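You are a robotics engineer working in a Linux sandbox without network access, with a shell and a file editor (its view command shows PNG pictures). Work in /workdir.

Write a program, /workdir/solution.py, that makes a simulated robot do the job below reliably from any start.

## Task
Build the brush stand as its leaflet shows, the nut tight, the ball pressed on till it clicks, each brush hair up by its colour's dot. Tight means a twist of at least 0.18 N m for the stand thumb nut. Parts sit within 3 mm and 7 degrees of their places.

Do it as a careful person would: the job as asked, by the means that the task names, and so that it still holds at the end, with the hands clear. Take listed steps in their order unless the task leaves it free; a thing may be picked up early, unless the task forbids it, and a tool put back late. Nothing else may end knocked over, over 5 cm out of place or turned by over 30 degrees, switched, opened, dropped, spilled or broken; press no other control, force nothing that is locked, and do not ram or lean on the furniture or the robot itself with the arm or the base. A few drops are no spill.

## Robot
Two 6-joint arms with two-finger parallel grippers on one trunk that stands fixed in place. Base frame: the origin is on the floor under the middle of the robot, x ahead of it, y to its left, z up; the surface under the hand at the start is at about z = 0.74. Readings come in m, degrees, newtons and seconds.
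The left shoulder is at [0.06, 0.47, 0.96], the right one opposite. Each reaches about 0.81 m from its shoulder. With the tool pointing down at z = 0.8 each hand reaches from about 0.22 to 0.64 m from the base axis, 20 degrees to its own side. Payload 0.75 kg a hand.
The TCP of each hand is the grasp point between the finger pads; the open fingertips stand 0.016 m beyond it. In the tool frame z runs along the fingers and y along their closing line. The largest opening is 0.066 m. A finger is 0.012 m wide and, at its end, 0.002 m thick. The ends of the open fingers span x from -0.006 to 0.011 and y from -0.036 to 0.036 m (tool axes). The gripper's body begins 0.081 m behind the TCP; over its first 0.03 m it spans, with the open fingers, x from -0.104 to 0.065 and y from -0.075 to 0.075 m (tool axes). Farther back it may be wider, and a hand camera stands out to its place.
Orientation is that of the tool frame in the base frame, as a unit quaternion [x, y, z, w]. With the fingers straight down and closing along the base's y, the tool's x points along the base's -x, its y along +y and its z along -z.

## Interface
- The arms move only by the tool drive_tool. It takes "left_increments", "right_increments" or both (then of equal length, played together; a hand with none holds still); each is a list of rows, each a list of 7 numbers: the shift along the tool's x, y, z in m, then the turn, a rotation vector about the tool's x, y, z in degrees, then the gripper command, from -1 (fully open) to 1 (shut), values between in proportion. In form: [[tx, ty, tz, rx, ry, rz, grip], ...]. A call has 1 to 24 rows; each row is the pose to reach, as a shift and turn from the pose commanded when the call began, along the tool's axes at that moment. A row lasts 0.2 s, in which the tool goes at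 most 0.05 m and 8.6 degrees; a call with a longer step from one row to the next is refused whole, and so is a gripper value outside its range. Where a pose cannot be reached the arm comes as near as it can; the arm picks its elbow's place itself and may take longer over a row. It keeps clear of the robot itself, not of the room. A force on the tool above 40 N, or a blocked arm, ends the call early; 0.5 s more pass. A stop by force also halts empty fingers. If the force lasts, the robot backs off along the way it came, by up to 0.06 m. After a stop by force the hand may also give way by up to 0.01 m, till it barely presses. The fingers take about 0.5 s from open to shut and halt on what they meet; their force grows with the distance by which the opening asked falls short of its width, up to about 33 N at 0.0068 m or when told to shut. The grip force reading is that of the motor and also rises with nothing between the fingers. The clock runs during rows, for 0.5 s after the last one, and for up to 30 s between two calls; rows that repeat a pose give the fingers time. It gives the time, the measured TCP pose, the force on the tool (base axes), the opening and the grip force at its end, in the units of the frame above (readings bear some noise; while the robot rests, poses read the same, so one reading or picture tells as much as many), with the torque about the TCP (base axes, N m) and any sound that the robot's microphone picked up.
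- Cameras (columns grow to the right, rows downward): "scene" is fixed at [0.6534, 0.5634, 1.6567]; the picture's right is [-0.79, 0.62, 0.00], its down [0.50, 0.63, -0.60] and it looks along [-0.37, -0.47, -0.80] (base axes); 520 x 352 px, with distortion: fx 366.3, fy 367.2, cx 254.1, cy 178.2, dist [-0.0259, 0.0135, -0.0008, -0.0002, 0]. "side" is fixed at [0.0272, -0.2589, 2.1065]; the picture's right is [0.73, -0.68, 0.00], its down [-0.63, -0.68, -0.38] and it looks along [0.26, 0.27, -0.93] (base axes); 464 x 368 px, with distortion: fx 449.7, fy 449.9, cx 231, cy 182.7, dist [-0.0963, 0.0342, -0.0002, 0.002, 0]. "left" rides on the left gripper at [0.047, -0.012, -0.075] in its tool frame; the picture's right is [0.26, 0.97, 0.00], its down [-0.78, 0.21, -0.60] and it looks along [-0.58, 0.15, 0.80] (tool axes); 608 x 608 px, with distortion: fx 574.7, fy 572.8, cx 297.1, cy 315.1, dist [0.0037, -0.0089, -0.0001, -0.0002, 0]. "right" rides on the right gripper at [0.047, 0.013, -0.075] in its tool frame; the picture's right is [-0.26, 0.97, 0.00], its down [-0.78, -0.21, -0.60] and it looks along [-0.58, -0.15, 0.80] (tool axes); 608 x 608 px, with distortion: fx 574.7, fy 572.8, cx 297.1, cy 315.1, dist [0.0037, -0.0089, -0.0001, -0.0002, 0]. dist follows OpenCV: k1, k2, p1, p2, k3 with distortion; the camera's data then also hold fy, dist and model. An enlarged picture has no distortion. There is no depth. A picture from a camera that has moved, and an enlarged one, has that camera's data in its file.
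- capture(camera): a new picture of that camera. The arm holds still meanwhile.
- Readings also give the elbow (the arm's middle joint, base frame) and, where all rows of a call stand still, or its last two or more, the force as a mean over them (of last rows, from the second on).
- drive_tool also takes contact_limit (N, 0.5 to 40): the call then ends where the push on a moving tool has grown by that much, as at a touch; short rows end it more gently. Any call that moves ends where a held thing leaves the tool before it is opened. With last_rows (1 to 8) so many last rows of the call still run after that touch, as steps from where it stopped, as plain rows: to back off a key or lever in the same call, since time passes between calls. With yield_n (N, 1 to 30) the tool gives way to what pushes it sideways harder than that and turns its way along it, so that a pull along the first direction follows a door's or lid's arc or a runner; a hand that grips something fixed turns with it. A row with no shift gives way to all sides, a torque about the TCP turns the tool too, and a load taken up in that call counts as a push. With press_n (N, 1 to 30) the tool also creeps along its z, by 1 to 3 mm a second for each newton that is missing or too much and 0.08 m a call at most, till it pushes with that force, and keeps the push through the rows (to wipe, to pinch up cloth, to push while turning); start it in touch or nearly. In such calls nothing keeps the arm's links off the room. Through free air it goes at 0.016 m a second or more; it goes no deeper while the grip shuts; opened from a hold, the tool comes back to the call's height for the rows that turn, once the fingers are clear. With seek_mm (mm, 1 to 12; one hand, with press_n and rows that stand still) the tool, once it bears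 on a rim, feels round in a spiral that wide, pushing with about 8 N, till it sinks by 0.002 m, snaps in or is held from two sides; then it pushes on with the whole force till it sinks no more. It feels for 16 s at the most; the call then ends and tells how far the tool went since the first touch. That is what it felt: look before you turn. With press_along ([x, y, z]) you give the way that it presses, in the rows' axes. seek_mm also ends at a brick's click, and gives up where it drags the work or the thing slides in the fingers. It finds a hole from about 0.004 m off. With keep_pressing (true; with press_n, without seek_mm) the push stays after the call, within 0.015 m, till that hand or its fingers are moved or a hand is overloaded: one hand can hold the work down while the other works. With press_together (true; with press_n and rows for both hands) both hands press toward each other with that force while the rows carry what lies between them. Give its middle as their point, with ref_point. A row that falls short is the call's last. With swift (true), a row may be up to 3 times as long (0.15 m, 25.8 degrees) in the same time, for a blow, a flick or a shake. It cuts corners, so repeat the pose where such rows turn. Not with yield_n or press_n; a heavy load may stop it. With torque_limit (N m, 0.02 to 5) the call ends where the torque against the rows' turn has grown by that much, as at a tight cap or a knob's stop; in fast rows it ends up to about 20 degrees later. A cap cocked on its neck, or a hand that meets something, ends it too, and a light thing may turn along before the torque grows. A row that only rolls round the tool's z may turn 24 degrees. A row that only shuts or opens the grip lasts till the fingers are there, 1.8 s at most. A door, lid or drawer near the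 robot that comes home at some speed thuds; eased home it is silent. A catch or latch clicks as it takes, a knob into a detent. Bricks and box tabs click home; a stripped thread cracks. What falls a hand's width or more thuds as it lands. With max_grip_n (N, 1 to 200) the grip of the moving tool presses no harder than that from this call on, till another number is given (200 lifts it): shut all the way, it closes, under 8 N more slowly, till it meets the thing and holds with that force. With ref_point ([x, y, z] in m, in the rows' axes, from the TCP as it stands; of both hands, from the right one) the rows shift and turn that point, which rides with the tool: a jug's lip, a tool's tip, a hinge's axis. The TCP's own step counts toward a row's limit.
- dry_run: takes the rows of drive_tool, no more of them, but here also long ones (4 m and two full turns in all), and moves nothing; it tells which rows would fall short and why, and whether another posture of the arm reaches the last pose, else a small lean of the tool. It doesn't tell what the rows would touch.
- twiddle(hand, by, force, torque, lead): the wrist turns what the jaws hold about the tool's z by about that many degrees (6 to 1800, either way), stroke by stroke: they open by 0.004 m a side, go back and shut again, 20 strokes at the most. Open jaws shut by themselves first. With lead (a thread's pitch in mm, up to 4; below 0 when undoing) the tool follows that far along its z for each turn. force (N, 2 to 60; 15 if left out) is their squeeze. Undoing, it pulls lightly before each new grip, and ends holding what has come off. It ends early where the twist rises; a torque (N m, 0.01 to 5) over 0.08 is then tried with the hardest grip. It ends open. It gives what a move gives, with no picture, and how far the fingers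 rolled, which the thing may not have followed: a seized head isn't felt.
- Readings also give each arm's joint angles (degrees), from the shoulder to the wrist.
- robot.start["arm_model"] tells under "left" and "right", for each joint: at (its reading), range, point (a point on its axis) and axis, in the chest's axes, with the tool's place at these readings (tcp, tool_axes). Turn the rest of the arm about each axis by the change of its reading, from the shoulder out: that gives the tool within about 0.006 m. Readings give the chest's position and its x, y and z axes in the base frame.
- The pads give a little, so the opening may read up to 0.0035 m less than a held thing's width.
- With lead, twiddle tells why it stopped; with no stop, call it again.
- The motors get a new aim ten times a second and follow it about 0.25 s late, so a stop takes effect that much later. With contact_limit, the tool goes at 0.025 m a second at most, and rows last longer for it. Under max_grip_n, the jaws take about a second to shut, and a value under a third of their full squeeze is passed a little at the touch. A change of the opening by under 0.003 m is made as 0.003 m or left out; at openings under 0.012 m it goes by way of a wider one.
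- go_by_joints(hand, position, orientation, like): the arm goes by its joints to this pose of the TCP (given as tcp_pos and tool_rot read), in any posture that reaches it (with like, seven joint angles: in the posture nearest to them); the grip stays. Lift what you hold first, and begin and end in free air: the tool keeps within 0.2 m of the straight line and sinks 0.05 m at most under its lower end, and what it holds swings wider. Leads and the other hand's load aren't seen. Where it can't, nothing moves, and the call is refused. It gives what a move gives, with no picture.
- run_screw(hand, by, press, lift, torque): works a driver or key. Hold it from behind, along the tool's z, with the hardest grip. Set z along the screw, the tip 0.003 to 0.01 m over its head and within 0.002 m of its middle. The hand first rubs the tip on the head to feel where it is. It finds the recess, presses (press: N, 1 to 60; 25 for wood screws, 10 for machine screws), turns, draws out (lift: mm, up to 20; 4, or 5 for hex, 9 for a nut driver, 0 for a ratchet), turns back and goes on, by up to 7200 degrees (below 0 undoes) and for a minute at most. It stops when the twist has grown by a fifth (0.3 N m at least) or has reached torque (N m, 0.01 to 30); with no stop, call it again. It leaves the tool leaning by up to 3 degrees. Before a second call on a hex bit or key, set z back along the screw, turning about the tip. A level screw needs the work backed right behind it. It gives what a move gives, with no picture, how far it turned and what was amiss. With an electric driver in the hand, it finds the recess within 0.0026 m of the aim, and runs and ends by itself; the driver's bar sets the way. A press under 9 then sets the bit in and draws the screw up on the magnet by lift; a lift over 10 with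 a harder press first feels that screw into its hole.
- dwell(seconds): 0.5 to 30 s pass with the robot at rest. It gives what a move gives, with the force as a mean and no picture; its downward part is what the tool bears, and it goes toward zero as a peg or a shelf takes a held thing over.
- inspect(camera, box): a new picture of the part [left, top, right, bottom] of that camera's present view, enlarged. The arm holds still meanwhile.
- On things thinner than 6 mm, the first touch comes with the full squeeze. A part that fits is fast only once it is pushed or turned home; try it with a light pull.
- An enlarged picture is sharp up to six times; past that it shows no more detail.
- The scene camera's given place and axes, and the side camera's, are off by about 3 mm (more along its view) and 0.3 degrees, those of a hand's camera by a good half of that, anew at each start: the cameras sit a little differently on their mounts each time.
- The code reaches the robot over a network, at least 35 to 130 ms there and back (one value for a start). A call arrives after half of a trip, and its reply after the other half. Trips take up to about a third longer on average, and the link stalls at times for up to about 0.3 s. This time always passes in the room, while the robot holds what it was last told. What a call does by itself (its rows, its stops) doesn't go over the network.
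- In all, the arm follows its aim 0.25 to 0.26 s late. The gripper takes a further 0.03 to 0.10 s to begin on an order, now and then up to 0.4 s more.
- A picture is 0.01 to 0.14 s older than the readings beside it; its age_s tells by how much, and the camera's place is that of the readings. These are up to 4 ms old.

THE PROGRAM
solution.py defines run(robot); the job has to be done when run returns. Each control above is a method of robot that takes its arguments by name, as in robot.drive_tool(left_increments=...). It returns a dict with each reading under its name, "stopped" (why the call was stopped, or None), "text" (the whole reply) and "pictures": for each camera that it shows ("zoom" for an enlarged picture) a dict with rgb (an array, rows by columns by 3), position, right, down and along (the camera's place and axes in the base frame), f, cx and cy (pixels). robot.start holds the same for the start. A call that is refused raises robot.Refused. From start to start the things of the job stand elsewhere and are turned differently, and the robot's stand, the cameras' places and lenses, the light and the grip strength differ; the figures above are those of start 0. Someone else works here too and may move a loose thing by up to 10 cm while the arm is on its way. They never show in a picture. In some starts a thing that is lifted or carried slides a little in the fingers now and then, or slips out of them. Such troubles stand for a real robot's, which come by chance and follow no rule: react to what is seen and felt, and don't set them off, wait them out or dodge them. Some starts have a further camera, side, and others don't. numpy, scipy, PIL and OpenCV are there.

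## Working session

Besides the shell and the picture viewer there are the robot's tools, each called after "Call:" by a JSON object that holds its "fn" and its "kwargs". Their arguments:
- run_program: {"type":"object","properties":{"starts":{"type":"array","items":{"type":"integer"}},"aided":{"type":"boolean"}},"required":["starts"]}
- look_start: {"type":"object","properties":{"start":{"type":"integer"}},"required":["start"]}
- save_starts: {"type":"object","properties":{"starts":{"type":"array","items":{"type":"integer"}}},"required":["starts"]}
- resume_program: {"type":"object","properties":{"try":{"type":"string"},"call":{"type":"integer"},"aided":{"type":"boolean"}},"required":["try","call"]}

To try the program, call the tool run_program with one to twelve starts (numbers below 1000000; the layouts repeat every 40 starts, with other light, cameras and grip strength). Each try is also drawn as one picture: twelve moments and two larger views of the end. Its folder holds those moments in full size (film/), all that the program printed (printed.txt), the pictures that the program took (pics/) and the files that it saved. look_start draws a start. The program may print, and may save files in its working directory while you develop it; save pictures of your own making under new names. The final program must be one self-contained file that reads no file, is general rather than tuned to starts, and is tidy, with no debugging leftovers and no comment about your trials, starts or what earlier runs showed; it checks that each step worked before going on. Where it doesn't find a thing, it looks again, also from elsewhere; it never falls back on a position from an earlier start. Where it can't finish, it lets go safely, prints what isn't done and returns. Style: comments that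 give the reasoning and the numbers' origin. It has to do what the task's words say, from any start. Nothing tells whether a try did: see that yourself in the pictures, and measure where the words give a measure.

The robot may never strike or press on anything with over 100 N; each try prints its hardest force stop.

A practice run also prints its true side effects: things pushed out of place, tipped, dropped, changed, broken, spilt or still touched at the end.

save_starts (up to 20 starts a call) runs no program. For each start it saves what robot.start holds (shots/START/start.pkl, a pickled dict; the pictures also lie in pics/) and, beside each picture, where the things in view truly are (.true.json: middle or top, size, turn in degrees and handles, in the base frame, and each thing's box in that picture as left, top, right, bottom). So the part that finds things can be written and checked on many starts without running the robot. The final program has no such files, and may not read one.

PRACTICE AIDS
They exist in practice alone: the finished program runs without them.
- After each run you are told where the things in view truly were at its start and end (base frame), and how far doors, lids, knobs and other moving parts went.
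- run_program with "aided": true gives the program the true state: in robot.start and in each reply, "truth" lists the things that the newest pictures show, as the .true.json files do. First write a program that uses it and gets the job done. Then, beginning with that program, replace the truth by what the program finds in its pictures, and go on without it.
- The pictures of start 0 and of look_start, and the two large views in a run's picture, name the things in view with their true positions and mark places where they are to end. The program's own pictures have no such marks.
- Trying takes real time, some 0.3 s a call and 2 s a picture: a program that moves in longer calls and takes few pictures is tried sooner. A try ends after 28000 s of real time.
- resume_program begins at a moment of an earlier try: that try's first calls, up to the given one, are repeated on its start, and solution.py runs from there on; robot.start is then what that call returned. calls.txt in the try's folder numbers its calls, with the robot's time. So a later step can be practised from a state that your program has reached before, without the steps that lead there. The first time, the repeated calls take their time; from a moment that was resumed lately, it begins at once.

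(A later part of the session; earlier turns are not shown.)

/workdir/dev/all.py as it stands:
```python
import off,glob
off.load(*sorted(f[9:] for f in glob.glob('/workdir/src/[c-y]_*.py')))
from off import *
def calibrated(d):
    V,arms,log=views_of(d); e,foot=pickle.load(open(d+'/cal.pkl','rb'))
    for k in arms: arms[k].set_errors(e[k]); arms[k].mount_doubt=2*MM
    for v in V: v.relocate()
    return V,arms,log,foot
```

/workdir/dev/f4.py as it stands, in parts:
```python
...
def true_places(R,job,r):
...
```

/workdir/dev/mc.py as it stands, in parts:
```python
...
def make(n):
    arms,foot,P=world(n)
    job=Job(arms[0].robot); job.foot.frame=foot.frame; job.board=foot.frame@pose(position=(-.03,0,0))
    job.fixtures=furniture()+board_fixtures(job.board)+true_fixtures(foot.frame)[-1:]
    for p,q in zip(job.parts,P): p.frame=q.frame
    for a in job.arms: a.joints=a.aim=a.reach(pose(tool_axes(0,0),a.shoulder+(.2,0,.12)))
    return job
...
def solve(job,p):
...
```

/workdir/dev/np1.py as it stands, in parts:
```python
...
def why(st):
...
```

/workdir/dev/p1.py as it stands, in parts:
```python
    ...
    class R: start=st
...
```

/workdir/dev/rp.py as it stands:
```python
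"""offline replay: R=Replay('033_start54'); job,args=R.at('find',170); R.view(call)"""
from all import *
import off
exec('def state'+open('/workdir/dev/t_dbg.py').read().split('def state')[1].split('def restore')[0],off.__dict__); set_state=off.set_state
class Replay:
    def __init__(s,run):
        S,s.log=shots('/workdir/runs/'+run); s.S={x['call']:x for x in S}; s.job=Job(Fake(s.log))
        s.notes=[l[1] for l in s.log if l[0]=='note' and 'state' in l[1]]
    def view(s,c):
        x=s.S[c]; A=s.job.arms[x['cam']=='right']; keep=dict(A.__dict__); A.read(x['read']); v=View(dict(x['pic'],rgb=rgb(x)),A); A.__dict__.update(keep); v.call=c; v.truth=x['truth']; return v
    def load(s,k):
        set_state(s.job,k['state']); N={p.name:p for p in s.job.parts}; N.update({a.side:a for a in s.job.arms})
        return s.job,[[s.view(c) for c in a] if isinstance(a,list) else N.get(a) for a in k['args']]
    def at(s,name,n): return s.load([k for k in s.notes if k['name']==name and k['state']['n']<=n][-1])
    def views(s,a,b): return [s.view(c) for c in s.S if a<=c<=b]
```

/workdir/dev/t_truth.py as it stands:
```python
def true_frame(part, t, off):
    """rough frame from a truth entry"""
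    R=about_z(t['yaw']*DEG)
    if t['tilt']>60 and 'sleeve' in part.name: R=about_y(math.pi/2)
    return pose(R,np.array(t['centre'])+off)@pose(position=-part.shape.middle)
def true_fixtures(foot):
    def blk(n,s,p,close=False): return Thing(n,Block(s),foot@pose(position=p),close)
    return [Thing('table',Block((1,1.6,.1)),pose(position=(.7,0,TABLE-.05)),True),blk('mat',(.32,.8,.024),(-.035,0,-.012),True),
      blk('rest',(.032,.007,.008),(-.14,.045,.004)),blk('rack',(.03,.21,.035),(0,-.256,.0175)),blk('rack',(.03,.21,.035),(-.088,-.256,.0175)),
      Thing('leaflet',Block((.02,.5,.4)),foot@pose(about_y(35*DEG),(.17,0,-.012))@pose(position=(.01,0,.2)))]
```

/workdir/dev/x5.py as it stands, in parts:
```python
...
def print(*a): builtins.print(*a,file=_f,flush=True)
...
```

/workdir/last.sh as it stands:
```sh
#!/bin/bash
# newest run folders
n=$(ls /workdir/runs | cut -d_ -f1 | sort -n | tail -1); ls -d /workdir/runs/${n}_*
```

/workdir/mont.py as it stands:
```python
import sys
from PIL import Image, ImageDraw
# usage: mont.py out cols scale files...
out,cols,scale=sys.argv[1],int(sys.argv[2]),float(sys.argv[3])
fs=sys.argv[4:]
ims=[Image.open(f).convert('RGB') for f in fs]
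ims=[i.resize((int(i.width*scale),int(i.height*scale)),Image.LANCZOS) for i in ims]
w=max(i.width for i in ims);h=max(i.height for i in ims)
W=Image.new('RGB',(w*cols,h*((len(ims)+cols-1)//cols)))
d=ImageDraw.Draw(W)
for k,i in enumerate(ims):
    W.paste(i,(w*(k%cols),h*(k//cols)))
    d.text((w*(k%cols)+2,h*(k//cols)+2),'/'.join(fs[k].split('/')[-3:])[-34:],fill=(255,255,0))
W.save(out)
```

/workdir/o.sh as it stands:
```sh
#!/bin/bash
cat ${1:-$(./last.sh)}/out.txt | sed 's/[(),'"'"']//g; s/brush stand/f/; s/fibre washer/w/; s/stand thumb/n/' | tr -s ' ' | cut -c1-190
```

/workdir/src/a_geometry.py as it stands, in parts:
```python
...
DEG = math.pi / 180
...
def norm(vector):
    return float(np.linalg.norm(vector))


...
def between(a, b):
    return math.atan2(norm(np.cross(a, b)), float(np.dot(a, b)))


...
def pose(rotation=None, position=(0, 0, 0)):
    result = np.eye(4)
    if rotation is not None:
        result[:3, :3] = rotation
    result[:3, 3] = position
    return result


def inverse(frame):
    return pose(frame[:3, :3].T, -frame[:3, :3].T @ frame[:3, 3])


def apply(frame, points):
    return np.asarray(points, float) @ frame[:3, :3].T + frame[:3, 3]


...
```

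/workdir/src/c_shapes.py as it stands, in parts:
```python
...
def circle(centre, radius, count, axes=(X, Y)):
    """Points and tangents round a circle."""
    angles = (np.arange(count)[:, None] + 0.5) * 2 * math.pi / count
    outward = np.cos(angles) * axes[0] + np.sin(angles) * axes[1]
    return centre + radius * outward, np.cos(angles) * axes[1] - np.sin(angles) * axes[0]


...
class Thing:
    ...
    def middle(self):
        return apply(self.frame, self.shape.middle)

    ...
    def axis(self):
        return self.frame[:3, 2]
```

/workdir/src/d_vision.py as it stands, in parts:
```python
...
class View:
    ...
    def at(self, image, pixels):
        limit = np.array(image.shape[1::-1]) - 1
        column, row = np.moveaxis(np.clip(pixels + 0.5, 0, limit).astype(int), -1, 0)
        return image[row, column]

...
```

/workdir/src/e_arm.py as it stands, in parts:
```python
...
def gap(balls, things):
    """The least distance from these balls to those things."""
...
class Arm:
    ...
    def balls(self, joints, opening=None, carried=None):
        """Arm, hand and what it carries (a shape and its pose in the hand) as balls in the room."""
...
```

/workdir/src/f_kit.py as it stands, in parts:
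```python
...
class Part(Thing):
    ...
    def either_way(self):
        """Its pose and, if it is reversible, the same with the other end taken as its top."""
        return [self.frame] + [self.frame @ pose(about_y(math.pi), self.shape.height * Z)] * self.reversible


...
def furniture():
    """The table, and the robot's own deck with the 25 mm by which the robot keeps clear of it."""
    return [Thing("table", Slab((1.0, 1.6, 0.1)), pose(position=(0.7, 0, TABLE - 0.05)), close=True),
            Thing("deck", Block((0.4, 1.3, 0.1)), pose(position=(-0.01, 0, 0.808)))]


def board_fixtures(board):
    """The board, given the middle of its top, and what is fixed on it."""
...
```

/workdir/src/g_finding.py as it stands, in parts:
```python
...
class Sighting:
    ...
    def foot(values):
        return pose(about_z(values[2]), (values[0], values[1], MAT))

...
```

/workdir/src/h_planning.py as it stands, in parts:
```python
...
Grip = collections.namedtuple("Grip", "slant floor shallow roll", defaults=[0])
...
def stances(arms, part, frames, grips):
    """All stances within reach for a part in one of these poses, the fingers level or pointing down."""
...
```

```bash
cd /workdir && cat > /tmp/t.py <<'E'
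from np1 import *
for a in sys.argv[1:]:
    r,n=a.split(':'); R=Replay(r); job,(p,*_)=R.at('plan',int(n)); job.board=job.foot.frame@pose(position=-.03*X); job.fixtures=[*furniture(),*board_fixtures(job.board),job.fixtures[-1]]
    print(a,p.middle.round(3),[round(norm(A.base[:3,3]-p.middle),3) for A in job.arms])
    for d in(0,-.003,.003):
        S=stances(job.arms,p,p.either_way(),[Grip(s,p.floor+d,True,ro) for s in range(-170,180,10) for ro in((0,25,50,75,-25,-50,-75) if p is job.ball else(0,))])
        print(' here',dict(collections.Counter(why(s) for s in S)))
        if p is job.ball: break
    S.sort(key=lambda s:-gap(s.arm.balls(s.joints,p.width),s.things))
    for s in S[:2]: print('   ',s.arm.side,s.grip,(s.frame@s.hold)[:3,2].round(2),sorted((round(float(gap(s.arm.balls(s.joints,p.width),[t]))*1e3,1),t.name) for t in s.things)[:3])
E
./py /tmp/t.py 041_start85:716 041_start86:665 041_start87:239 041_start89:169
```

```text
041_start85:716 [ 0.683 -0.082  0.751] [0.859, 0.762]
 here {}
041_start86:665 [0.639 0.065 0.762] [0.739, 0.81]
 here {'at:table': 18, 'at:board': 38, 'at:socket disc': 107, 'at:guide disc': 207, 'at:foot': 33, 'at:drip dish': 14, 'at:long sleeve': 14}
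    left Grip(slant=50, floor=0.003, shallow=True, roll=-75) [ 0.42 -0.64 -0.64] [(-5.2, 'guide disc'), (-4.7, 'board'), (0.4, 'foot')]
    left Grip(slant=50, floor=0.003, shallow=True, roll=0) [ 0.42 -0.64 -0.64] [(-8.8, 'guide disc'), (-6.2, 'socket disc'), (-4.8, 'long sleeve')]
041_start87:239 [ 0.672 -0.109  0.751] [0.867, 0.741]
 here {'at:board': 39, 'at:unseen brush': 72, 'at:table': 3, 'at:far rack': 6}
 here {'at:board': 43, 'at:unseen brush': 73, 'at:table': 2, 'at:far rack': 6}
 here {'at:board': 39, 'at:unseen brush': 72, 'at:table': 4, 'at:far rack': 6}
    right Grip(slant=-60, floor=0.019, shallow=True, roll=0) [ 0.47  0.59 -0.66] [(-9.1, 'unseen brush'), (-7.1, 'unseen brush'), (-4.6, 'board')]
    right Grip(slant=-60, floor=0.019, shallow=True, roll=0) [ 0.47  0.59 -0.66] [(-9.1, 'unseen brush'), (-7.1, 'unseen brush'), (-4.6, 'board')]
041_start89:169 [0.279 0.228 0.751] [0.383, 0.759]
 here {'at:deck': 1094, 'at:table': 333, 'at:board': 500, 'OK': 40, 'way:board': 8, 'way:table': 4, 'noup': 4, 'way:deck': 3}
 here {'at:deck': 1114, 'at:table': 323, 'at:board': 490, 'way:board': 12, 'OK': 35, 'noup': 3, 'way:table': 6}
 here {'at:deck': 1089, 'at:table': 331, 'at:board': 502, 'OK': 46, 'way:board': 8, 'way:table': 7, 'noup': 3, 'way:deck': 7}
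    left Grip(slant=-90, floor=0.006, shallow=True, roll=0) [ 0. -0. -1.] [(4.9, 'board'), (5.2, 'table'), (18.8, 'deck')]
    left Grip(slant=-100, floor=0.006, shallow=True, roll=0) [-0.17  0.   -0.98] [(4.3, 'table'), (4.7, 'board'), (34.6, 'deck')]
```

```bash
cd /workdir && cat > /tmp/t.py <<'E'
from rp import *
from mc import solve,make
import time
for a in sys.argv[1:]:
    r,n=a.split(':'); R=Replay(r); job,(p,*_)=R.load([k for k in R.notes if k['name']=='plan' and k['state']['n']==int(n)][0]); job.board=job.foot.frame@pose(position=-.03*X); job.fixtures=[*furniture(),*board_fixtures(job.board),job.fixtures[-1]]
    t=time.time(); print(a,solve(job,p),round(time.time()-t))
print(R.log[0][2]['arm_model']['left']['range'])
D=[]
for n in range(40):
    job=make(n)
    for p in job.stack[1:5]:
        if p.frame is not None: D.append((round(min(norm((a.shoulder-p.middle)[:2]) for a in job.arms),3),n,p.name[:3],p.middle.round(3).tolist()))
print(*sorted(D)[::-1][:14],sep='\n')
E
./py /tmp/t.py 041_start87:239 041_start88:247 041_start89:169; ls shots | wc -l
```

```text
041_start87:239 ['[pur]', 'pur:r50s>89', 'r-50s@19>0', 'r35>0'] 31
041_start88:247 ['l35s>0'] 6
041_start89:169 ['FAIL'] 22
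[[-175.0, 175.0], [-104.0, 70.0], [0.0, 0.0], [2.0, 178.0], [-175.0, 175.0], [-105.0, 126.0], [-175.0, 175.0]]
40Traceback (most recent call last):
  File "/tmp/t.py", line 10, in <module>
    job=make(n)
  File "/workdir/dev/mc.py", line 5, in make
    job=Job(arms[0].robot); job.foot.frame=foot.frame; job.board=foot.frame@pose(position=(-.03,0,0))
  File "src/j_job.py", line 10, in __init__
    self.mishaps = (Trouble, robot.Refused, ValueError, cv2.error)
                             ^^^^^^^^^^^^^
AttributeError: type object 'R' has no attribute 'Refused'
```

Call:
{"fn": "save_starts", "kwargs": {"starts": [200,201,202,203,204,205,206,207,208,209,210,211,212,213,214,215,216,217,218,219]}}

```text
shots/200: start.pkl, pics/000_scene.true.json, pics/000_right.true.json, pics/000_left.true.json, pics/000_side.true.json
shots/201: start.pkl, pics/000_scene.true.json, pics/000_right.true.json, pics/000_left.true.json, pics/000_side.true.json
shots/202: start.pkl, pics/000_scene.true.json, pics/000_right.true.json, pics/000_left.true.json, pics/000_side.true.json
shots/203: start.pkl, pics/000_scene.true.json, pics/000_right.true.json, pics/000_left.true.json, pics/000_side.true.json
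shots/204: start.pkl, pics/000_scene.true.json, pics/000_right.true.json, pics/000_left.true.json, pics/000_side.true.json
shots/205: start.pkl, pics/000_scene.true.json, pics/000_right.true.json, pics/000_left.true.json, pics/000_side.true.json
shots/206: start.pkl, pics/000_scene.true.json, pics/000_right.true.json, pics/000_left.true.json, pics/000_side.true.json
shots/207: start.pkl, pics/000_scene.true.json, pics/000_right.true.json, pics/000_left.true.json, pics/000_side.true.json
shots/208: start.pkl, pics/000_scene.true.json, pics/000_right.true.json, pics/000_left.true.json, pics/000_side.true.json
shots/209: start.pkl, pics/000_scene.true.json, pics/000_right.true.json, pics/000_left.true.json, pics/000_side.true.json
shots/210: start.pkl, pics/000_scene.true.json, pics/000_right.true.json, pics/000_left.true.json, pics/000_side.true.json
shots/211: start.pkl, pics/000_scene.true.json, pics/000_right.true.json, pics/000_left.true.json, pics/000_side.true.json
shots/212: start.pkl, pics/000_scene.true.json, pics/000_right.true.json, pics/000_left.true.json, pics/000_side.true.json
shots/213: start.pkl, pics/000_scene.true.json, pics/000_right.true.json, pics/000_left.true.json, pics/000_side.true.json
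shots/214: start.pkl, pics/000_scene.true.json, pics/000_right.true.json, pics/000_left.true.json, pics/000_side.true.json
shots/215: start.pkl, pics/000_scene.true.json, pics/000_right.true.json, pics/000_left.true.json, pics/000_side.true.json
shots/216: start.pkl, pics/000_scene.true.json, pics/000_right.true.json, pics/000_left.true.json, pics/000_side.true.json
shots/217: start.pkl, pics/000_scene.true.json, pics/000_right.true.json, pics/000_left.true.json, pics/000_side.true.json
shots/218: start.pkl, pics/000_scene.true.json, pics/000_right.true.json, pics/000_left.true.json, pics/000_side.true.json
shots/219: start.pkl, pics/000_scene.true.json, pics/000_right.true.json, pics/000_left.true.json, pics/000_side.true.json
```

```bash
cd /workdir && sed -n '12,22p' dev/p1.py; sed -i 's/class R: *start=st/class R: start=st; Refused=KeyError/' dev/p1.py; cat > /tmp/t.py <<'E'
from mc import *
D=[]; im=np.full((520,1000,3),255,np.uint8)
for n in list(range(40))+list(range(200,220)):
    job=make(n)
    for p,c in zip(job.stack[1:7],((255,0,0),(200,160,0),(0,0,255),(120,60,0),None,(0,160,0))):
        if p.frame is not None and c:
            D.append((round(min(norm((a.shoulder-p.middle)[:2]) for a in job.arms),3),n,p.name[:3],p.middle.round(3).tolist())); q=apply(inverse(job.foot.frame),p.middle)*1e3
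            cv2.circle(im,(int(500-q[1]),int(230-q[0])),4,c,-1 if abs(p.axis[2])>.99 else 1)
for t in job.fixtures[2:7]:
    q=apply(inverse(job.foot.frame),t.middle)*1e3; h=t.shape.half*1e3; cv2.rectangle(im,(int(500-q[1]-h[1]),int(230-q[0]-h[0])),(int(500-q[1]+h[1]),int(230-q[0]+h[0])),(0,0,0))
cv2.circle(im,(500,230),76,(0,0,0)); cv2.imwrite('/tmp/m1.png',cv2.resize(im[...,::-1],None,fx=.8,fy=.8,interpolation=3))
print(*sorted(D)[::-1][:12],sep='\n')
E
./py /tmp/t.py
```

```text
        if t: p.frame=true_frame(p,t[0],0)
    board=foot.frame@pose(position=(-.03,0,0))
    for c,h in zip('yellow white red purple blue orange black green'.split(),rack_holes(board)): P[8+COLOURS.index(c)].frame=pose(position=h)
    fx=furniture()+board_fixtures(board)+true_fixtures(foot.frame)[-1:]
    class R: start=st
    arms=[Arm(R,s,lambda:[foot,*fx,*[p for p in P if p.frame is not None]]) for s in('left','right')]
    arms[0].other,arms[1].other=arms[::-1]
    return arms,foot,P
if __name__=='__main__':
  for n in sys.argv[1:]:
    arms,foot,P=world(n); out=[]; t0=time.time()
(0.733, 31, 'lon', [0.673, 0.068, 0.751])
(0.717, 210, 'lon', [0.663, 0.083, 0.751])
(0.717, 10, 'lon', [0.663, 0.083, 0.751])
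(0.715, 212, 'sho', [0.608, -0.01, 0.747])
(0.715, 12, 'sho', [0.608, -0.01, 0.747])
(0.712, 219, 'lon', [0.617, 0.026, 0.751])
(0.712, 19, 'lon', [0.617, 0.026, 0.751])
(0.71, 207, 'lon', [0.674, -0.114, 0.752])
(0.709, 7, 'lon', [0.674, -0.115, 0.752])
(0.693, 28, 'sho', [0.598, -0.033, 0.759])
(0.691, 39, 'lon', [0.586, -0.022, 0.769])
(0.69, 212, 'lon', [0.591, 0.029, 0.769])
```

View /tmp/m1.png

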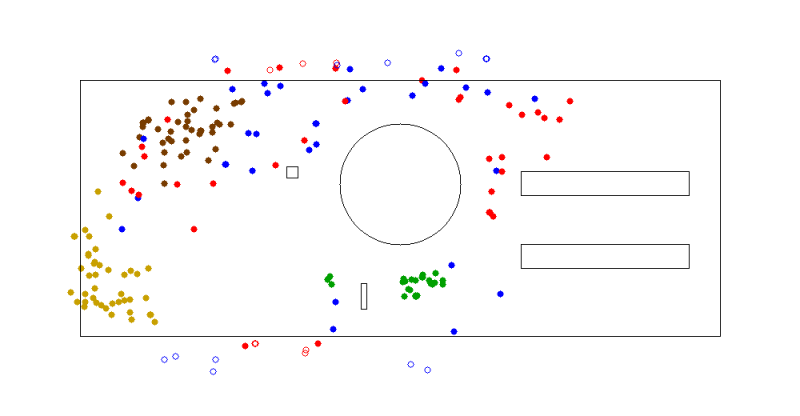

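```bash
cd /workdir && sed -i 's/class R: start=st$/class R: start=st; Refused=KeyError/' dev/p1.py; for s in 81 82 84 85 86 93; do ./o.sh runs/041_start$s | sed -n '/PLAN black/,$p' | grep -E "measure|watch|lower" | sed 's/^\[[0-9]*\] //; s/measure/m/; s/watch.*err/w/; s/ h .*//; s/ err//; s/lean //' | tr '\n' ';'; echo; done; cat > /tmp/t.py <<'E'
from f4 import *
for s in(81,84,87,88,89,94):
    R=Replay('041_start%d'%s); job,_=R.load([k for k in R.notes if k['state']['parts'][0]['frame'] is not None][0]); P=true_places(R,job,'041_start%d'%s)
    print(s,*['%s %s/%.0f'%(b.name[:3],((b.middle-P[b.name])*1e3).round().astype(int).tolist(),between(b.axis,Z)/DEG) for b in job.brushes])
E
./py /tmp/t.py | tr -d ','; python mont.py /tmp/m1.png 4 0.55 runs/041_start94/dbg_11{08,11}_measure.jpg runs/041_start94/dbg_111[78]_watch.jpg  runs/041_start94/dbg_12{07,09,11}_confirm.jpg runs/041_start94/dbg_1174_confirm.jpg
```

```text
m 0.97/71 [2.5 -0.6 1.1] 1/T179;m 0.98/147 [2.8 -0.8 0.6] 1/T179;w [-0.6 0.8 0.1] 1/T179;w [0.4 0.9 0.3] 0/T179;lower True 8 calls -1.0 [ 0.7 -0.7];m 0.98/166 [-0.1 0.5 0.3] 0/T180;
m 0.99/70 [3.2 -0.5 2.2] 1/T178;m 0.99/142 [4.1 -0.8 1.3] 1/T178;w [-1.0 0.2 0.2] 2/T179;w [-0.8 -0.2 0.4] 0/T180;lower True 8 calls -1.6 [-0.3 -0. ];m 0.97/152 [-1.0 0.7 1.3] 1/T179;
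m 0.97/72 [-1.1 0.2 1.1] 1/T179;m 0.97/148 [-1.0 0.1 1.1] 1/T179;w [-0.1 -0.8 1.3] 2/T178;w [0.3 -0.5 1.3] 0/T180;lower True 9 calls -0.7 [0.3 0.4];m 0.99/169 [0.4 -0.3 0.6] 1/T179;
m 0.98/65 [1.6 -1.0 0.7] 2/T178;m 0.99/135 [1.2 -0.8 0.9] 2/T178;w [0.2 -0.6 0.1] 1/T179;w [0.2 -0.2 1.5] 0/T180;lower True 8 calls -1.8 [-0.6 1.2];m 0.97/158 [0.4 0.4 0.5] 0/T180;
m 1.00/70 [-0.5 -0.3 0.8] 1/T178;m 0.99/142 [-0.3 -0.4 0.5] 1/T178;w [-0.9 -0.4 0.8] 1/T179;w [-0.5 -1.1 0.8] 0/T180;lower True 8 calls -1.1 [-0.3 -0.2];m 0.96/158 [-0.6 -1.0 1.2] 0/T180;
m 0.97/72 [3.0 -1.7 0.9] 1/T179;m 0.99/144 [2.7 -1.5 0.9] 1/T179;w [-0.2 -1.4 -0.0] 1/T179;w [0.2 -1.1 -0.4] 0/T180;lower True 8 calls -1.5 [ 0.2 -1.3];m 0.98/130 [0.2 -1.2 0.3] 0/T180;
81 whi [1 0 1]/0 bla [2 0 0]/1 pur [1 0 1]/2 blu [3 -1 0]/2 gre [1 0 0]/2 yel [3 0 -1]/0 ora [2 -1 1]/2 red [2 0 2]/1
84 whi [0 0 -1]/0 bla [-1 1 -1]/1 pur [0 0 1]/2 blu [-1 0 1]/2 gre [0 0 1]/2 yel [-1 0 -2]/1 ora [-1 0 1]/2 red [-1 0 2]/1
87 whi [3 0 -3]/0 bla [2 -1 1]/1 pur [1 0 1]/2 blu [3 -1 2]/2 gre [1 -1 1]/2 yel [2 1 2]/0 ora [1 1 0]/2 red [2 0 1]/2
88 whi [0 0 0]/0 bla [0 0 1]/2 pur [0 0 1]/2 blu [0 0 1]/2 gre [-1 0 2]/2 yel [-1 0 1]/0 ora [0 0 1]/2 red [0 0 1]/2
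89 whi [-3 0 0]/0 bla [-1 1 2]/2 pur [-1 0 2]/2 blu [-2 0 1]/2 gre [-1 0 1]/1 yel [-3 -1 0]/0 ora [-3 0 2]/2 red [-2 -1 0]/1
94 whi [0 0 -2]/0 bla [-1 1 2]/1 pur [0 0 1]/2 blu [-1 1 1]/2 gre [1 0 1]/2 yel [-1 1 2]/0 ora [-1 0 3]/2 red [-1 1 3]/1Traceback (most recent call last):
  File "/workdir/mont.py", line 6, in <module>
    ims=[Image.open(f).convert('RGB') for f in fs]
         ~~~~~~~~~~^^^
    fp = builtins.open(filename, "rb")
FileNotFoundError: [Errno 2] No such file or directory: 'runs/041_start94/dbg_1207_confirm.jpg'
```

View /tmp/m1.png

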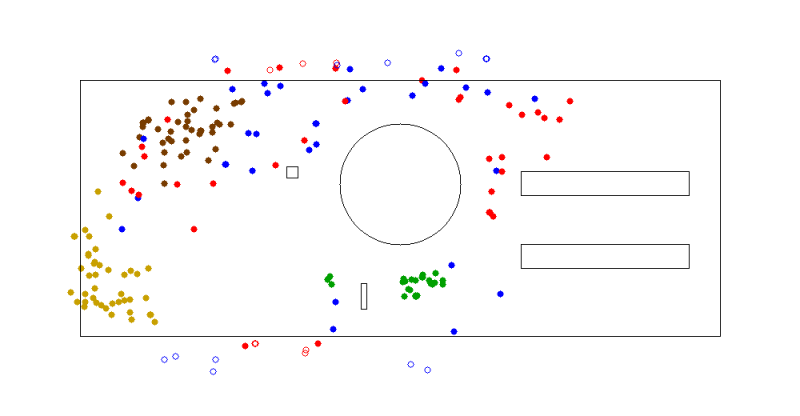

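```bash
cd /workdir && wc -l src/*.py && ls dev runs | head -150 && cat mk.sh mkd.sh o.sh bad.sh py
```

```text
   108 src/a_geometry.py
    91 src/b_kinematics.py
   201 src/c_shapes.py
   238 src/d_vision.py
   329 src/e_arm.py
   151 src/f_kit.py
   347 src/g_finding.py
   160 src/h_planning.py
   296 src/i_bench.py
   489 src/j_job.py
     4 src/z_run.py
  2414 total
dev:
all.py
an.py
b1.py
b2.py
b3.py
br1.py
c1.py
c2.py
cal1.py
cal2.py
cal3.py
cal4.py
cal5.py
d1.py
d2.py
dims.py
ed.py
ex1.py
ex2.py
f1.py
f2.py
f3.py
f4.py
fr1.py
fr2.py
fr3.py
full.py
g1.py
g2.py
k1.py
m1.py
mc.py
np1.py
off.py
p1.py
rp.py
t1.py
t10.py
t11.py
t12.py
t13.py
t14.py
t2.py
t3.py
t4.py
t5.py
t6.py
t7.py
t8.py
t9.py
t_arm0.py
t_arm0b.py
t_dbg.py
t_foot.py
t_log.py
t_truth.py
x1.py
x2.py
x3.py
x4.py
x5.py
x6.py
x7.py
x_base.py
x_kin.py

runs:
003_start11
004_start0
005_start18
005_start24
005_start3
006_start3
007_start3
008_start3
009_start3
010_start24
010_start3
011_start3
012_start3
013_start3
014_start11
014_start13
014_start31
014_start7
015_start3
016_start3
017_start3
018_start3
019_start3
020_start3
021_start3
022_start3
023_start3
024_start3
025_start3
026_start3
027_start3
028_start3
029_start42
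029_start47
029_start50
029_start54
029_start66
029_start71
030_start3
031_start3
032_start3
033_start3
033_start42
033_start54
034_start3
035_start3
035_start42
035_start54
036_start11
036_start3
037_start3
038_start3
039_start3
040_start13
040_start18
040_start24
040_start42
040_start47
040_start50
041_start80
041_start81
041_start82
041_start83
041_start84
041_start85
041_start86
041_start87
041_start88
041_start89
041_start93
041_start94
#!/bin/bash
cd /workdir; cat "$@" > solution.py; python3 -m py_compile solution.py
#!/bin/bash
cd /workdir; ./mk.sh src/[a-y]_*.py dev/t_log.py dev/t_truth.py dev/t_dbg.py "$@"
#!/bin/bash
cat ${1:-$(./last.sh)}/out.txt | sed 's/[(),'"'"']//g; s/brush stand/f/; s/fibre washer/w/; s/stand thumb/n/' | tr -s ' ' | cut -c1-190
#!/bin/bash
for d in "$@"; do echo "== $d"; ./o.sh $d | grep -E "TROUBLE|NO PLAN|EXCEP|REFUSED|missing \[[a-z]|False|HALT" | cut -c1-120 | uniq -f1; done
#!/bin/bash
PYTHONPATH=$PYTHONPATH:/workdir/dev exec python "$@"
```

```bash
cd /workdir && cat src/a_geometry.py src/b_kinematics.py src/c_shapes.py
```

```text
import collections
import contextlib
import functools
import itertools
import math

import cv2
import numpy as np
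from scipy.linalg import block_diag
from scipy.ndimage import gaussian_filter
from scipy.optimize import least_squares
from scipy.spatial.distance import cdist
from scipy.spatial.transform import Rotation

MM = 0.001
DEG = math.pi / 180
X, Y, Z = np.eye(3)


# ---------------------------------------------------------------------------
# Poses (4 x 4 matrices; metres and radians throughout)
# ---------------------------------------------------------------------------

def first(items):
    return items[0]


def norm(vector):
    return float(np.linalg.norm(vector))


def unit(vectors):
    return vectors / np.maximum(np.linalg.norm(vectors, axis=-1, keepdims=True), 1e-12)


def wrap(angle, period=2 * math.pi):
    return (angle + period / 2) % period - period / 2


def heading(vector):
    return math.atan2(vector[1], vector[0])


def level(azimuth):
    return np.array([math.cos(azimuth), math.sin(azimuth), 0.0])


def between(a, b):
    return math.atan2(norm(np.cross(a, b)), float(np.dot(a, b)))


def turn(vector):
    return cv2.Rodrigues(np.array(vector, float))[0]


def turn_vector(rotation):
    return Rotation.from_matrix(rotation[:3, :3]).as_rotvec()


def swing(a, b):
    """The smallest rotation that takes direction a to direction b."""
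    axis = np.cross(a, b)
    if norm(axis) < 1e-9:
        axis = np.cross(a, X if abs(a[0]) < 0.9 else Y)
    return turn(unit(axis) * between(a, b))


def pose(rotation=None, position=(0, 0, 0)):
    result = np.eye(4)
    if rotation is not None:
        result[:3, :3] = rotation
    result[:3, 3] = position
    return result


def inverse(frame):
    return pose(frame[:3, :3].T, -frame[:3, :3].T @ frame[:3, 3])


def apply(frame, points):
    return np.asarray(points, float) @ frame[:3, :3].T + frame[:3, 3]


def shifted(frame, shift):
    return pose(frame[:3, :3], frame[:3, 3] + shift)


def nudged(frame, step):
    """The frame shifted by step[:3] and turned about its own origin by step[3:]."""
    return pose(turn(step[3:]) @ frame[:3, :3], frame[:3, 3] + step[:3])


def difference(a, b):
    """The step for which nudged(b, step) is a."""
    return np.r_[a[:3, 3] - b[:3, 3], turn_vector(a[:3, :3] @ b[:3, :3].T)]


def grid(sides, step):
    """Points that fill a level rectangle about the origin, indexed by x and y."""
    xs, ys = (step * np.arange(-(side / 2 // step), side / 2 // step + 1) for side in sides)
    return np.stack(np.broadcast_arrays(xs[:, None], ys[None], 0.0), -1)


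def tool_axes(azimuth, tilt, roll=0.0):
    """Fingers down, then raised by tilt towards azimuth; the camera is on the near side."""
    return turn(azimuth * Z) @ turn(-tilt * Y) @ np.diag([-1.0, 1.0, -1.0]) @ turn(roll * Z)


# ---------------------------------------------------------------------------
# The arm's kinematics, about its shoulder (lengths and ranges: arm_model)
# ---------------------------------------------------------------------------

UPPER_ARM = np.array([0.05955, 0.0, 0.3])
FOREARM = 0.3
HAND = 0.1997
WIDEST = 0.066
FINGER_TIP = 16 * MM
FINGER_MIDDLE = 2.7 * MM
# The stretched arm spans 0.606 m; the last 5 mm are left for corrections.
LONGEST_SPAN = 0.601
# The joints' ranges, less 3 degrees for the same purpose.
LOWEST = np.array([-172, -101, 5, -172, -102, -172]) * DEG
HIGHEST = np.array([172, 67, 175, 172, 123, 172]) * DEG


def about_z(angle):
    c, s = math.cos(angle), math.sin(angle)
    return np.array([[c, -s, 0.0], [s, c, 0.0], [0.0, 0.0, 1.0]])


def about_y(angle):
    c, s = math.cos(angle), math.sin(angle)
    return np.array([[c, 0.0, s], [0.0, 1.0, 0.0], [-s, 0.0, c]])


def links(joints):
    """The tool's pose, the elbow, the wrist and the six joint axes."""
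    waist = about_z(joints[0])
    upper = waist @ about_y(joints[1])
    fore = upper @ about_y(joints[2]) @ about_z(joints[3])
    hand = fore @ about_y(joints[4]) @ about_z(joints[5])
    elbow = upper @ UPPER_ARM
    wrist = elbow + FOREARM * fore[:, 2]
    axes = np.array([Z, waist[:, 1], waist[:, 1], fore[:, 2], fore[:, 1], hand[:, 2]])
    return pose(hand, wrist + HAND * hand[:, 2]), elbow, wrist, axes


def postures(tool):
    """The elbow-up postures (none, one or two) that put the tool at this pose."""
    x, y, z = tool[:3, 3] - HAND * tool[:3, 2]
    out = math.hypot(x, y)
    span = math.hypot(out, z)
    if span > LONGEST_SPAN or out < 0.07:
        return []
    upper, crook = math.hypot(UPPER_ARM[0], UPPER_ARM[2]), math.atan2(UPPER_ARM[0], UPPER_ARM[2])
    bend = math.acos((span ** 2 - upper ** 2 - FOREARM ** 2) / (2 * upper * FOREARM))
    waist = math.atan2(y, x)
    shoulder = math.atan2(out, z) - math.atan2(FOREARM * math.sin(bend), upper + FOREARM * math.cos(bend)) - crook
    elbow = bend + crook
    rest = (about_z(waist) @ about_y(shoulder + elbow)).T @ tool[:3, :3]
    roll, pitch = math.atan2(rest[1, 2], rest[0, 2]), math.acos(max(-1.0, min(1.0, rest[2, 2])))
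    spin = math.atan2(rest[2, 1], -rest[2, 0])
    both = (np.array([waist, shoulder, elbow, roll, pitch, spin]),
            np.array([waist, shoulder, elbow, wrap(roll + math.pi), -pitch, wrap(spin + math.pi)]))
    return [joints for joints in both if (joints > LOWEST).all() and (joints < HIGHEST).all()]


def sparing_wrist(corners):
    """A way through these postures on which only the wrist's pitch moves while that is under 10 degrees.

    The robot is given poses, and near a straight wrist these don't tell how the forearm is to roll.
    """
    def bent(joints, like):
        sense = math.copysign(1, like[4])
        return np.r_[joints[:4], sense * max(sense * joints[4], 10 * DEG), joints[5]]

    way = [corners[0]]
    for a, b in zip(corners, corners[1:]):
        crossing = [bent(a + (b - a) * a[4] / (a[4] - b[4]), end) for end in (a, b)] if a[4] * b[4] < 0 else []
        for joints in (bent(a, a), *crossing, bent(b, b), b):
            if not np.array_equal(joints, way[-1]):
                way.append(joints)
    return way


def gravity_torques(joints, push=0.0):
    """What the links' weight puts on each joint, in N m, while the fingertips push down with that force.

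    The masses are those usual for an arm of this size.
    """
    tool, elbow, wrist, axes = links(joints)
    weights = np.r_[9.81 * np.array([0.0, 0.79, 0.32, 0.41, 0.115, 0.59]), -push]
    middles = np.array([0 * elbow, 0.69 * elbow, elbow + 0.35 * (wrist - elbow), elbow + 0.84 * (wrist - elbow),
                        *apply(tool, [(0, 0, -0.153), (-0.024, 0, -0.078), (FINGER_MIDDLE, 0, FINGER_TIP)])])
    pivots = np.array([0 * elbow, 0 * elbow, elbow, wrist, wrist, wrist])
    levers = np.array([weights[k:] @ (middles[k:] - pivots[k]) for k in range(6)])
    return axes[:, 1] * levers[:, 0] - axes[:, 0] * levers[:, 1]


# ---------------------------------------------------------------------------
# Shapes: what a thing looks like from anywhere, and the room it takes
# ---------------------------------------------------------------------------

def circle(centre, radius, count, axes=(X, Y)):
    """Points and tangents round a circle."""
    angles = (np.arange(count)[:, None] + 0.5) * 2 * math.pi / count
    outward = np.cos(angles) * axes[0] + np.sin(angles) * axes[1]
    return centre + radius * outward, np.cos(angles) * axes[1] - np.sin(angles) * axes[0]


def line(start, end, count):
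    """Points and tangents along a line; the ends are left out, for corners blur."""
    return start + np.linspace(0.12, 0.88, count)[:, None] * (end - start), np.tile(unit(end - start), (count, 1))


def around(corners, count):
    """Evenly spaced points and tangents round a polygon."""
    sides = np.roll(corners, -1, axis=0) - corners
    ends = np.cumsum(np.linalg.norm(sides, axis=1))
    along = (np.arange(count) + 0.5) / count * ends[-1]
    side = np.searchsorted(ends, along)
    return (corners + sides)[side] - (ends[side] - along)[:, None] * unit(sides)[side], unit(sides)[side]


def square(half, height):
    return [np.array([x * half, y * half, height]) for x, y in ((1, 1), (-1, 1), (-1, -1), (1, -1))]


def square_edges(half, height, count=10):
    corners = square(half, height)
    return [line(corners[k - 1], corners[k], count) for k in range(4)]


def station(index, radius, height):
    """One of the eight places round the post; they lie half a step off its flats."""
    return radius * level((22.5 + 45 * index) * DEG) + height * Z


def station_circles(radius, height, size, count=14):
    return [circle(station(k, radius, height), size, count) for k in range(8)]


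class Turned:
    """A turned part: its profile as (radius, height) in mm, anticlockwise from below.

    The origin is the middle of its underside. sharp is the stretch of the
    profile that shows clear limbs and, unless told otherwise, a rim at each
    corner; marks are further edges on the part. A smooth part is convex and
    shows only its silhouette and marks.
    """

    CELL = 0.2 * MM
    BORDER = 15 * MM

    def __init__(self, profile, marks=(), sharp=slice(None), rims=True, smooth=False):
        self.profile = np.array(profile, float) * MM
        self.smooth = smooth
        self.sharp = [] if smooth else self.profile[sharp]
        self.mesh = np.vstack([circle(z * Z, r, 32)[0] for r, z in self.profile]) if smooth else None
        self.radius, self.height = self.profile.max(0)
        self.middle = 0.5 * self.height * Z
        self.size = math.hypot(self.radius, self.height / 2)
        self.edges = list(marks) + [circle(z * Z, r, 72 if r > 20 * MM else 44 if r > 5.5 * MM else 14)
                                    for r, z in self.sharp if r > 0 and rims]
        rings = np.vstack([np.linspace(a, b, 1 + int(norm(b - a) / (8 * MM)), endpoint=False)
                           for a, b in zip(self.profile, np.roll(self.profile, -1, axis=0))])
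        self.skin = np.vstack([circle(z * Z, r, 4 + int(r / (1.2 * MM)))[0] for r, z in rings])
        columns, rows = ((self.profile.max(0) + [self.BORDER, 2 * self.BORDER]) / self.CELL).astype(int)
        filled = np.zeros((rows, columns), np.uint8)
        cv2.fillPoly(filled, [np.round((self.profile + [0, self.BORDER]) / self.CELL).astype(np.int32)], 1)
        self.depths = self.CELL * (cv2.distanceTransform(1 - filled, cv2.DIST_L2, 5)
                                   - np.maximum(cv2.distanceTransform(filled, cv2.DIST_L2, 5) - 1, 0))
        self.tops = np.where(filled.any(0), self.CELL * (rows - 1 - filled[::-1].argmax(0)) - self.BORDER, -1)

    def top(self, points):
        """The height of its top over or under points; far below where it has none."""
        across = np.hypot(points[..., 0], points[..., 1]) / self.CELL
        return self.tops[np.minimum(across.astype(int), len(self.tops) - 1)]

    def distance(self, points):
        """How far points are from the surface; below zero inside."""
        across = np.hypot(points[..., 0], points[..., 1]) / self.CELL
        up = (points[..., 2] + self.BORDER) / self.CELL
        row, column = np.clip(up, 0, len(self.depths) - 1), np.minimum(across, self.depths.shape[1] - 1)
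        beyond = self.CELL * np.hypot(across - column, up - row)
        return self.depths[(row + 0.5).astype(int), (column + 0.5).astype(int)] + beyond

    def hides(self, points, eye):
        """Which points this shape hides from the eye."""
        rays = eye - points
        flat = np.maximum((rays[:, :2] ** 2).sum(1), 1e-12)
        nearest = -(points[:, :2] * rays[:, :2]).sum(1) / flat
        half = np.sqrt(np.maximum(nearest ** 2 + (self.radius ** 2 - (points[:, :2] ** 2).sum(1)) / flat, 0))
        ends = (np.array([[0], [self.height]]) - points[:, 2]) / np.where(rays[:, 2] == 0, 1e-12, rays[:, 2])
        enters = np.maximum.reduce([nearest - half, ends.min(0), 0 * half])
        leaves = np.minimum.reduce([nearest + half, ends.max(0), 0 * half + 1])
        crossing = enters < leaves
        along = enters[crossing, None] + np.linspace(0.02, 0.98, 24) * (leaves - enters)[crossing, None]
        samples = points[crossing, None] + along[..., None] * rays[crossing, None]
        crossing[crossing] = (self.distance(samples) < -0.5 * self.CELL).any(1)
        return crossing

    def outline(self, eye):
        """Points and tangents of all edges and limbs as from the eye, and which of them show."""
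        edges = list(self.edges)
        if self.smooth:
            rays = (self.mesh - eye) @ swing(Z, self.middle - eye)
            corners = self.mesh[cv2.convexHull(np.float32(rays[:, :2] / rays[:, 2:]), returnPoints=False)[:, 0]]
            edges.append(around(corners, 90))
        real = [True] * len(edges)
        for (r0, z0), (r1, z1) in zip(self.sharp, self.sharp[1:]):
            if z1 > z0 and r0 > 0 and r1 > 0:
                cosine = (r0 + (r1 - r0) * (eye[2] - z0) / (z1 - z0)) / max(math.hypot(*eye[:2]), 1e-9)
                for sense in (-1, 1):
                    side = level(heading(eye) + sense * math.acos(np.clip(cosine, -1, 1)))
                    count = 12 if z1 - z0 > 17 * MM else 6 if z1 - z0 > 3.5 * MM else 2
                    edges.append(line(r0 * side + z0 * Z, r1 * side + z1 * Z, count))
                    real.append(abs(cosine) < 0.95)
        points, tangents = (np.vstack(column) for column in zip(*edges))
        return points, tangents, np.repeat(real, [len(edge[0]) for edge in edges]) & ~self.hides(points, eye)


class Group:
    """Several things taken as one shape, in the frame of the first."""

    def __init__(self, things):
        self.members = [(thing.shape, inverse(things[0].frame) @ thing.frame) for thing in things]
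        self.middle, self.radius = things[0].shape.middle, things[0].shape.radius

    def outline(self, eye):
        columns = []
        for shape, place in self.members:
            points, tangents, shown = shape.outline(apply(inverse(place), eye))
            points = apply(place, points)
            for other, there in self.members:
                if other is not shape:
                    shown &= ~other.hides(apply(inverse(there), points), apply(inverse(there), eye))
            columns.append((points, tangents @ place[:3, :3].T, shown))
        return [np.concatenate(column) for column in zip(*columns)]


class Block:
    """A box about its middle."""

    def __init__(self, sides):
        self.half = np.array(sides) / 2
        self.middle = np.zeros(3)
        self.size = norm(self.half)

    def distance(self, points):
        beyond = abs(points) - self.half
        return np.linalg.norm(np.maximum(beyond, 0), axis=-1) + np.minimum(beyond.max(-1), 0)

    def top(self, points):
        return np.where((abs(points[..., :2]) < self.half[:2]).all(-1), self.half[2], -1)

    def hides(self, points, eye):
        # A millimetre is taken off each side, so that what lies against the box stays in sight.
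        slabs = (np.array([[[-1]], [[1]]]) * (self.half - MM) - points) / (eye - points + 1e-12)
        return np.maximum(slabs.min(0).max(1), 0) < np.minimum(slabs.max(0).min(1), 1)


class Slab(Block):
    """A box that things lie on. It hides nothing, so a guess that is a little low keeps its whole outline."""

    def hides(self, points, eye):
        return np.zeros(len(points), bool)


class Cluster:
    """An arm as an obstacle to the other: its balls, the mere points among them thinned out.

    They are made 15 mm fatter, for near itself the robot would steer off the commanded path.
    """

    middle, size = np.zeros(3), 9.0

    def __init__(self, balls):
        self.balls = np.vstack([balls[balls[:, 3] > 0] + (0, 0, 0, 15 * MM), balls[balls[:, 3] == 0][::5] + (0, 0, 0, 5 * MM)])

    def distance(self, points):
        return (cdist(points, self.balls[:, :3]) - self.balls[:, 3]).min(1)


class Thing:
    """A shape with a name, a paint and, once it has been seen, a place. The fingers may come close to some."""

    def __init__(self, name, shape, frame=None, close=False, paint=None):
        self.name, self.shape, self.frame, self.close, self.paint = name, shape, frame, close, paint
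        self.slender = isinstance(shape, Turned) and shape.height > 10 * shape.radius

    @property
    def middle(self):
        return apply(self.frame, self.shape.middle)

    @property
    def axis(self):
        return self.frame[:3, 2]
```

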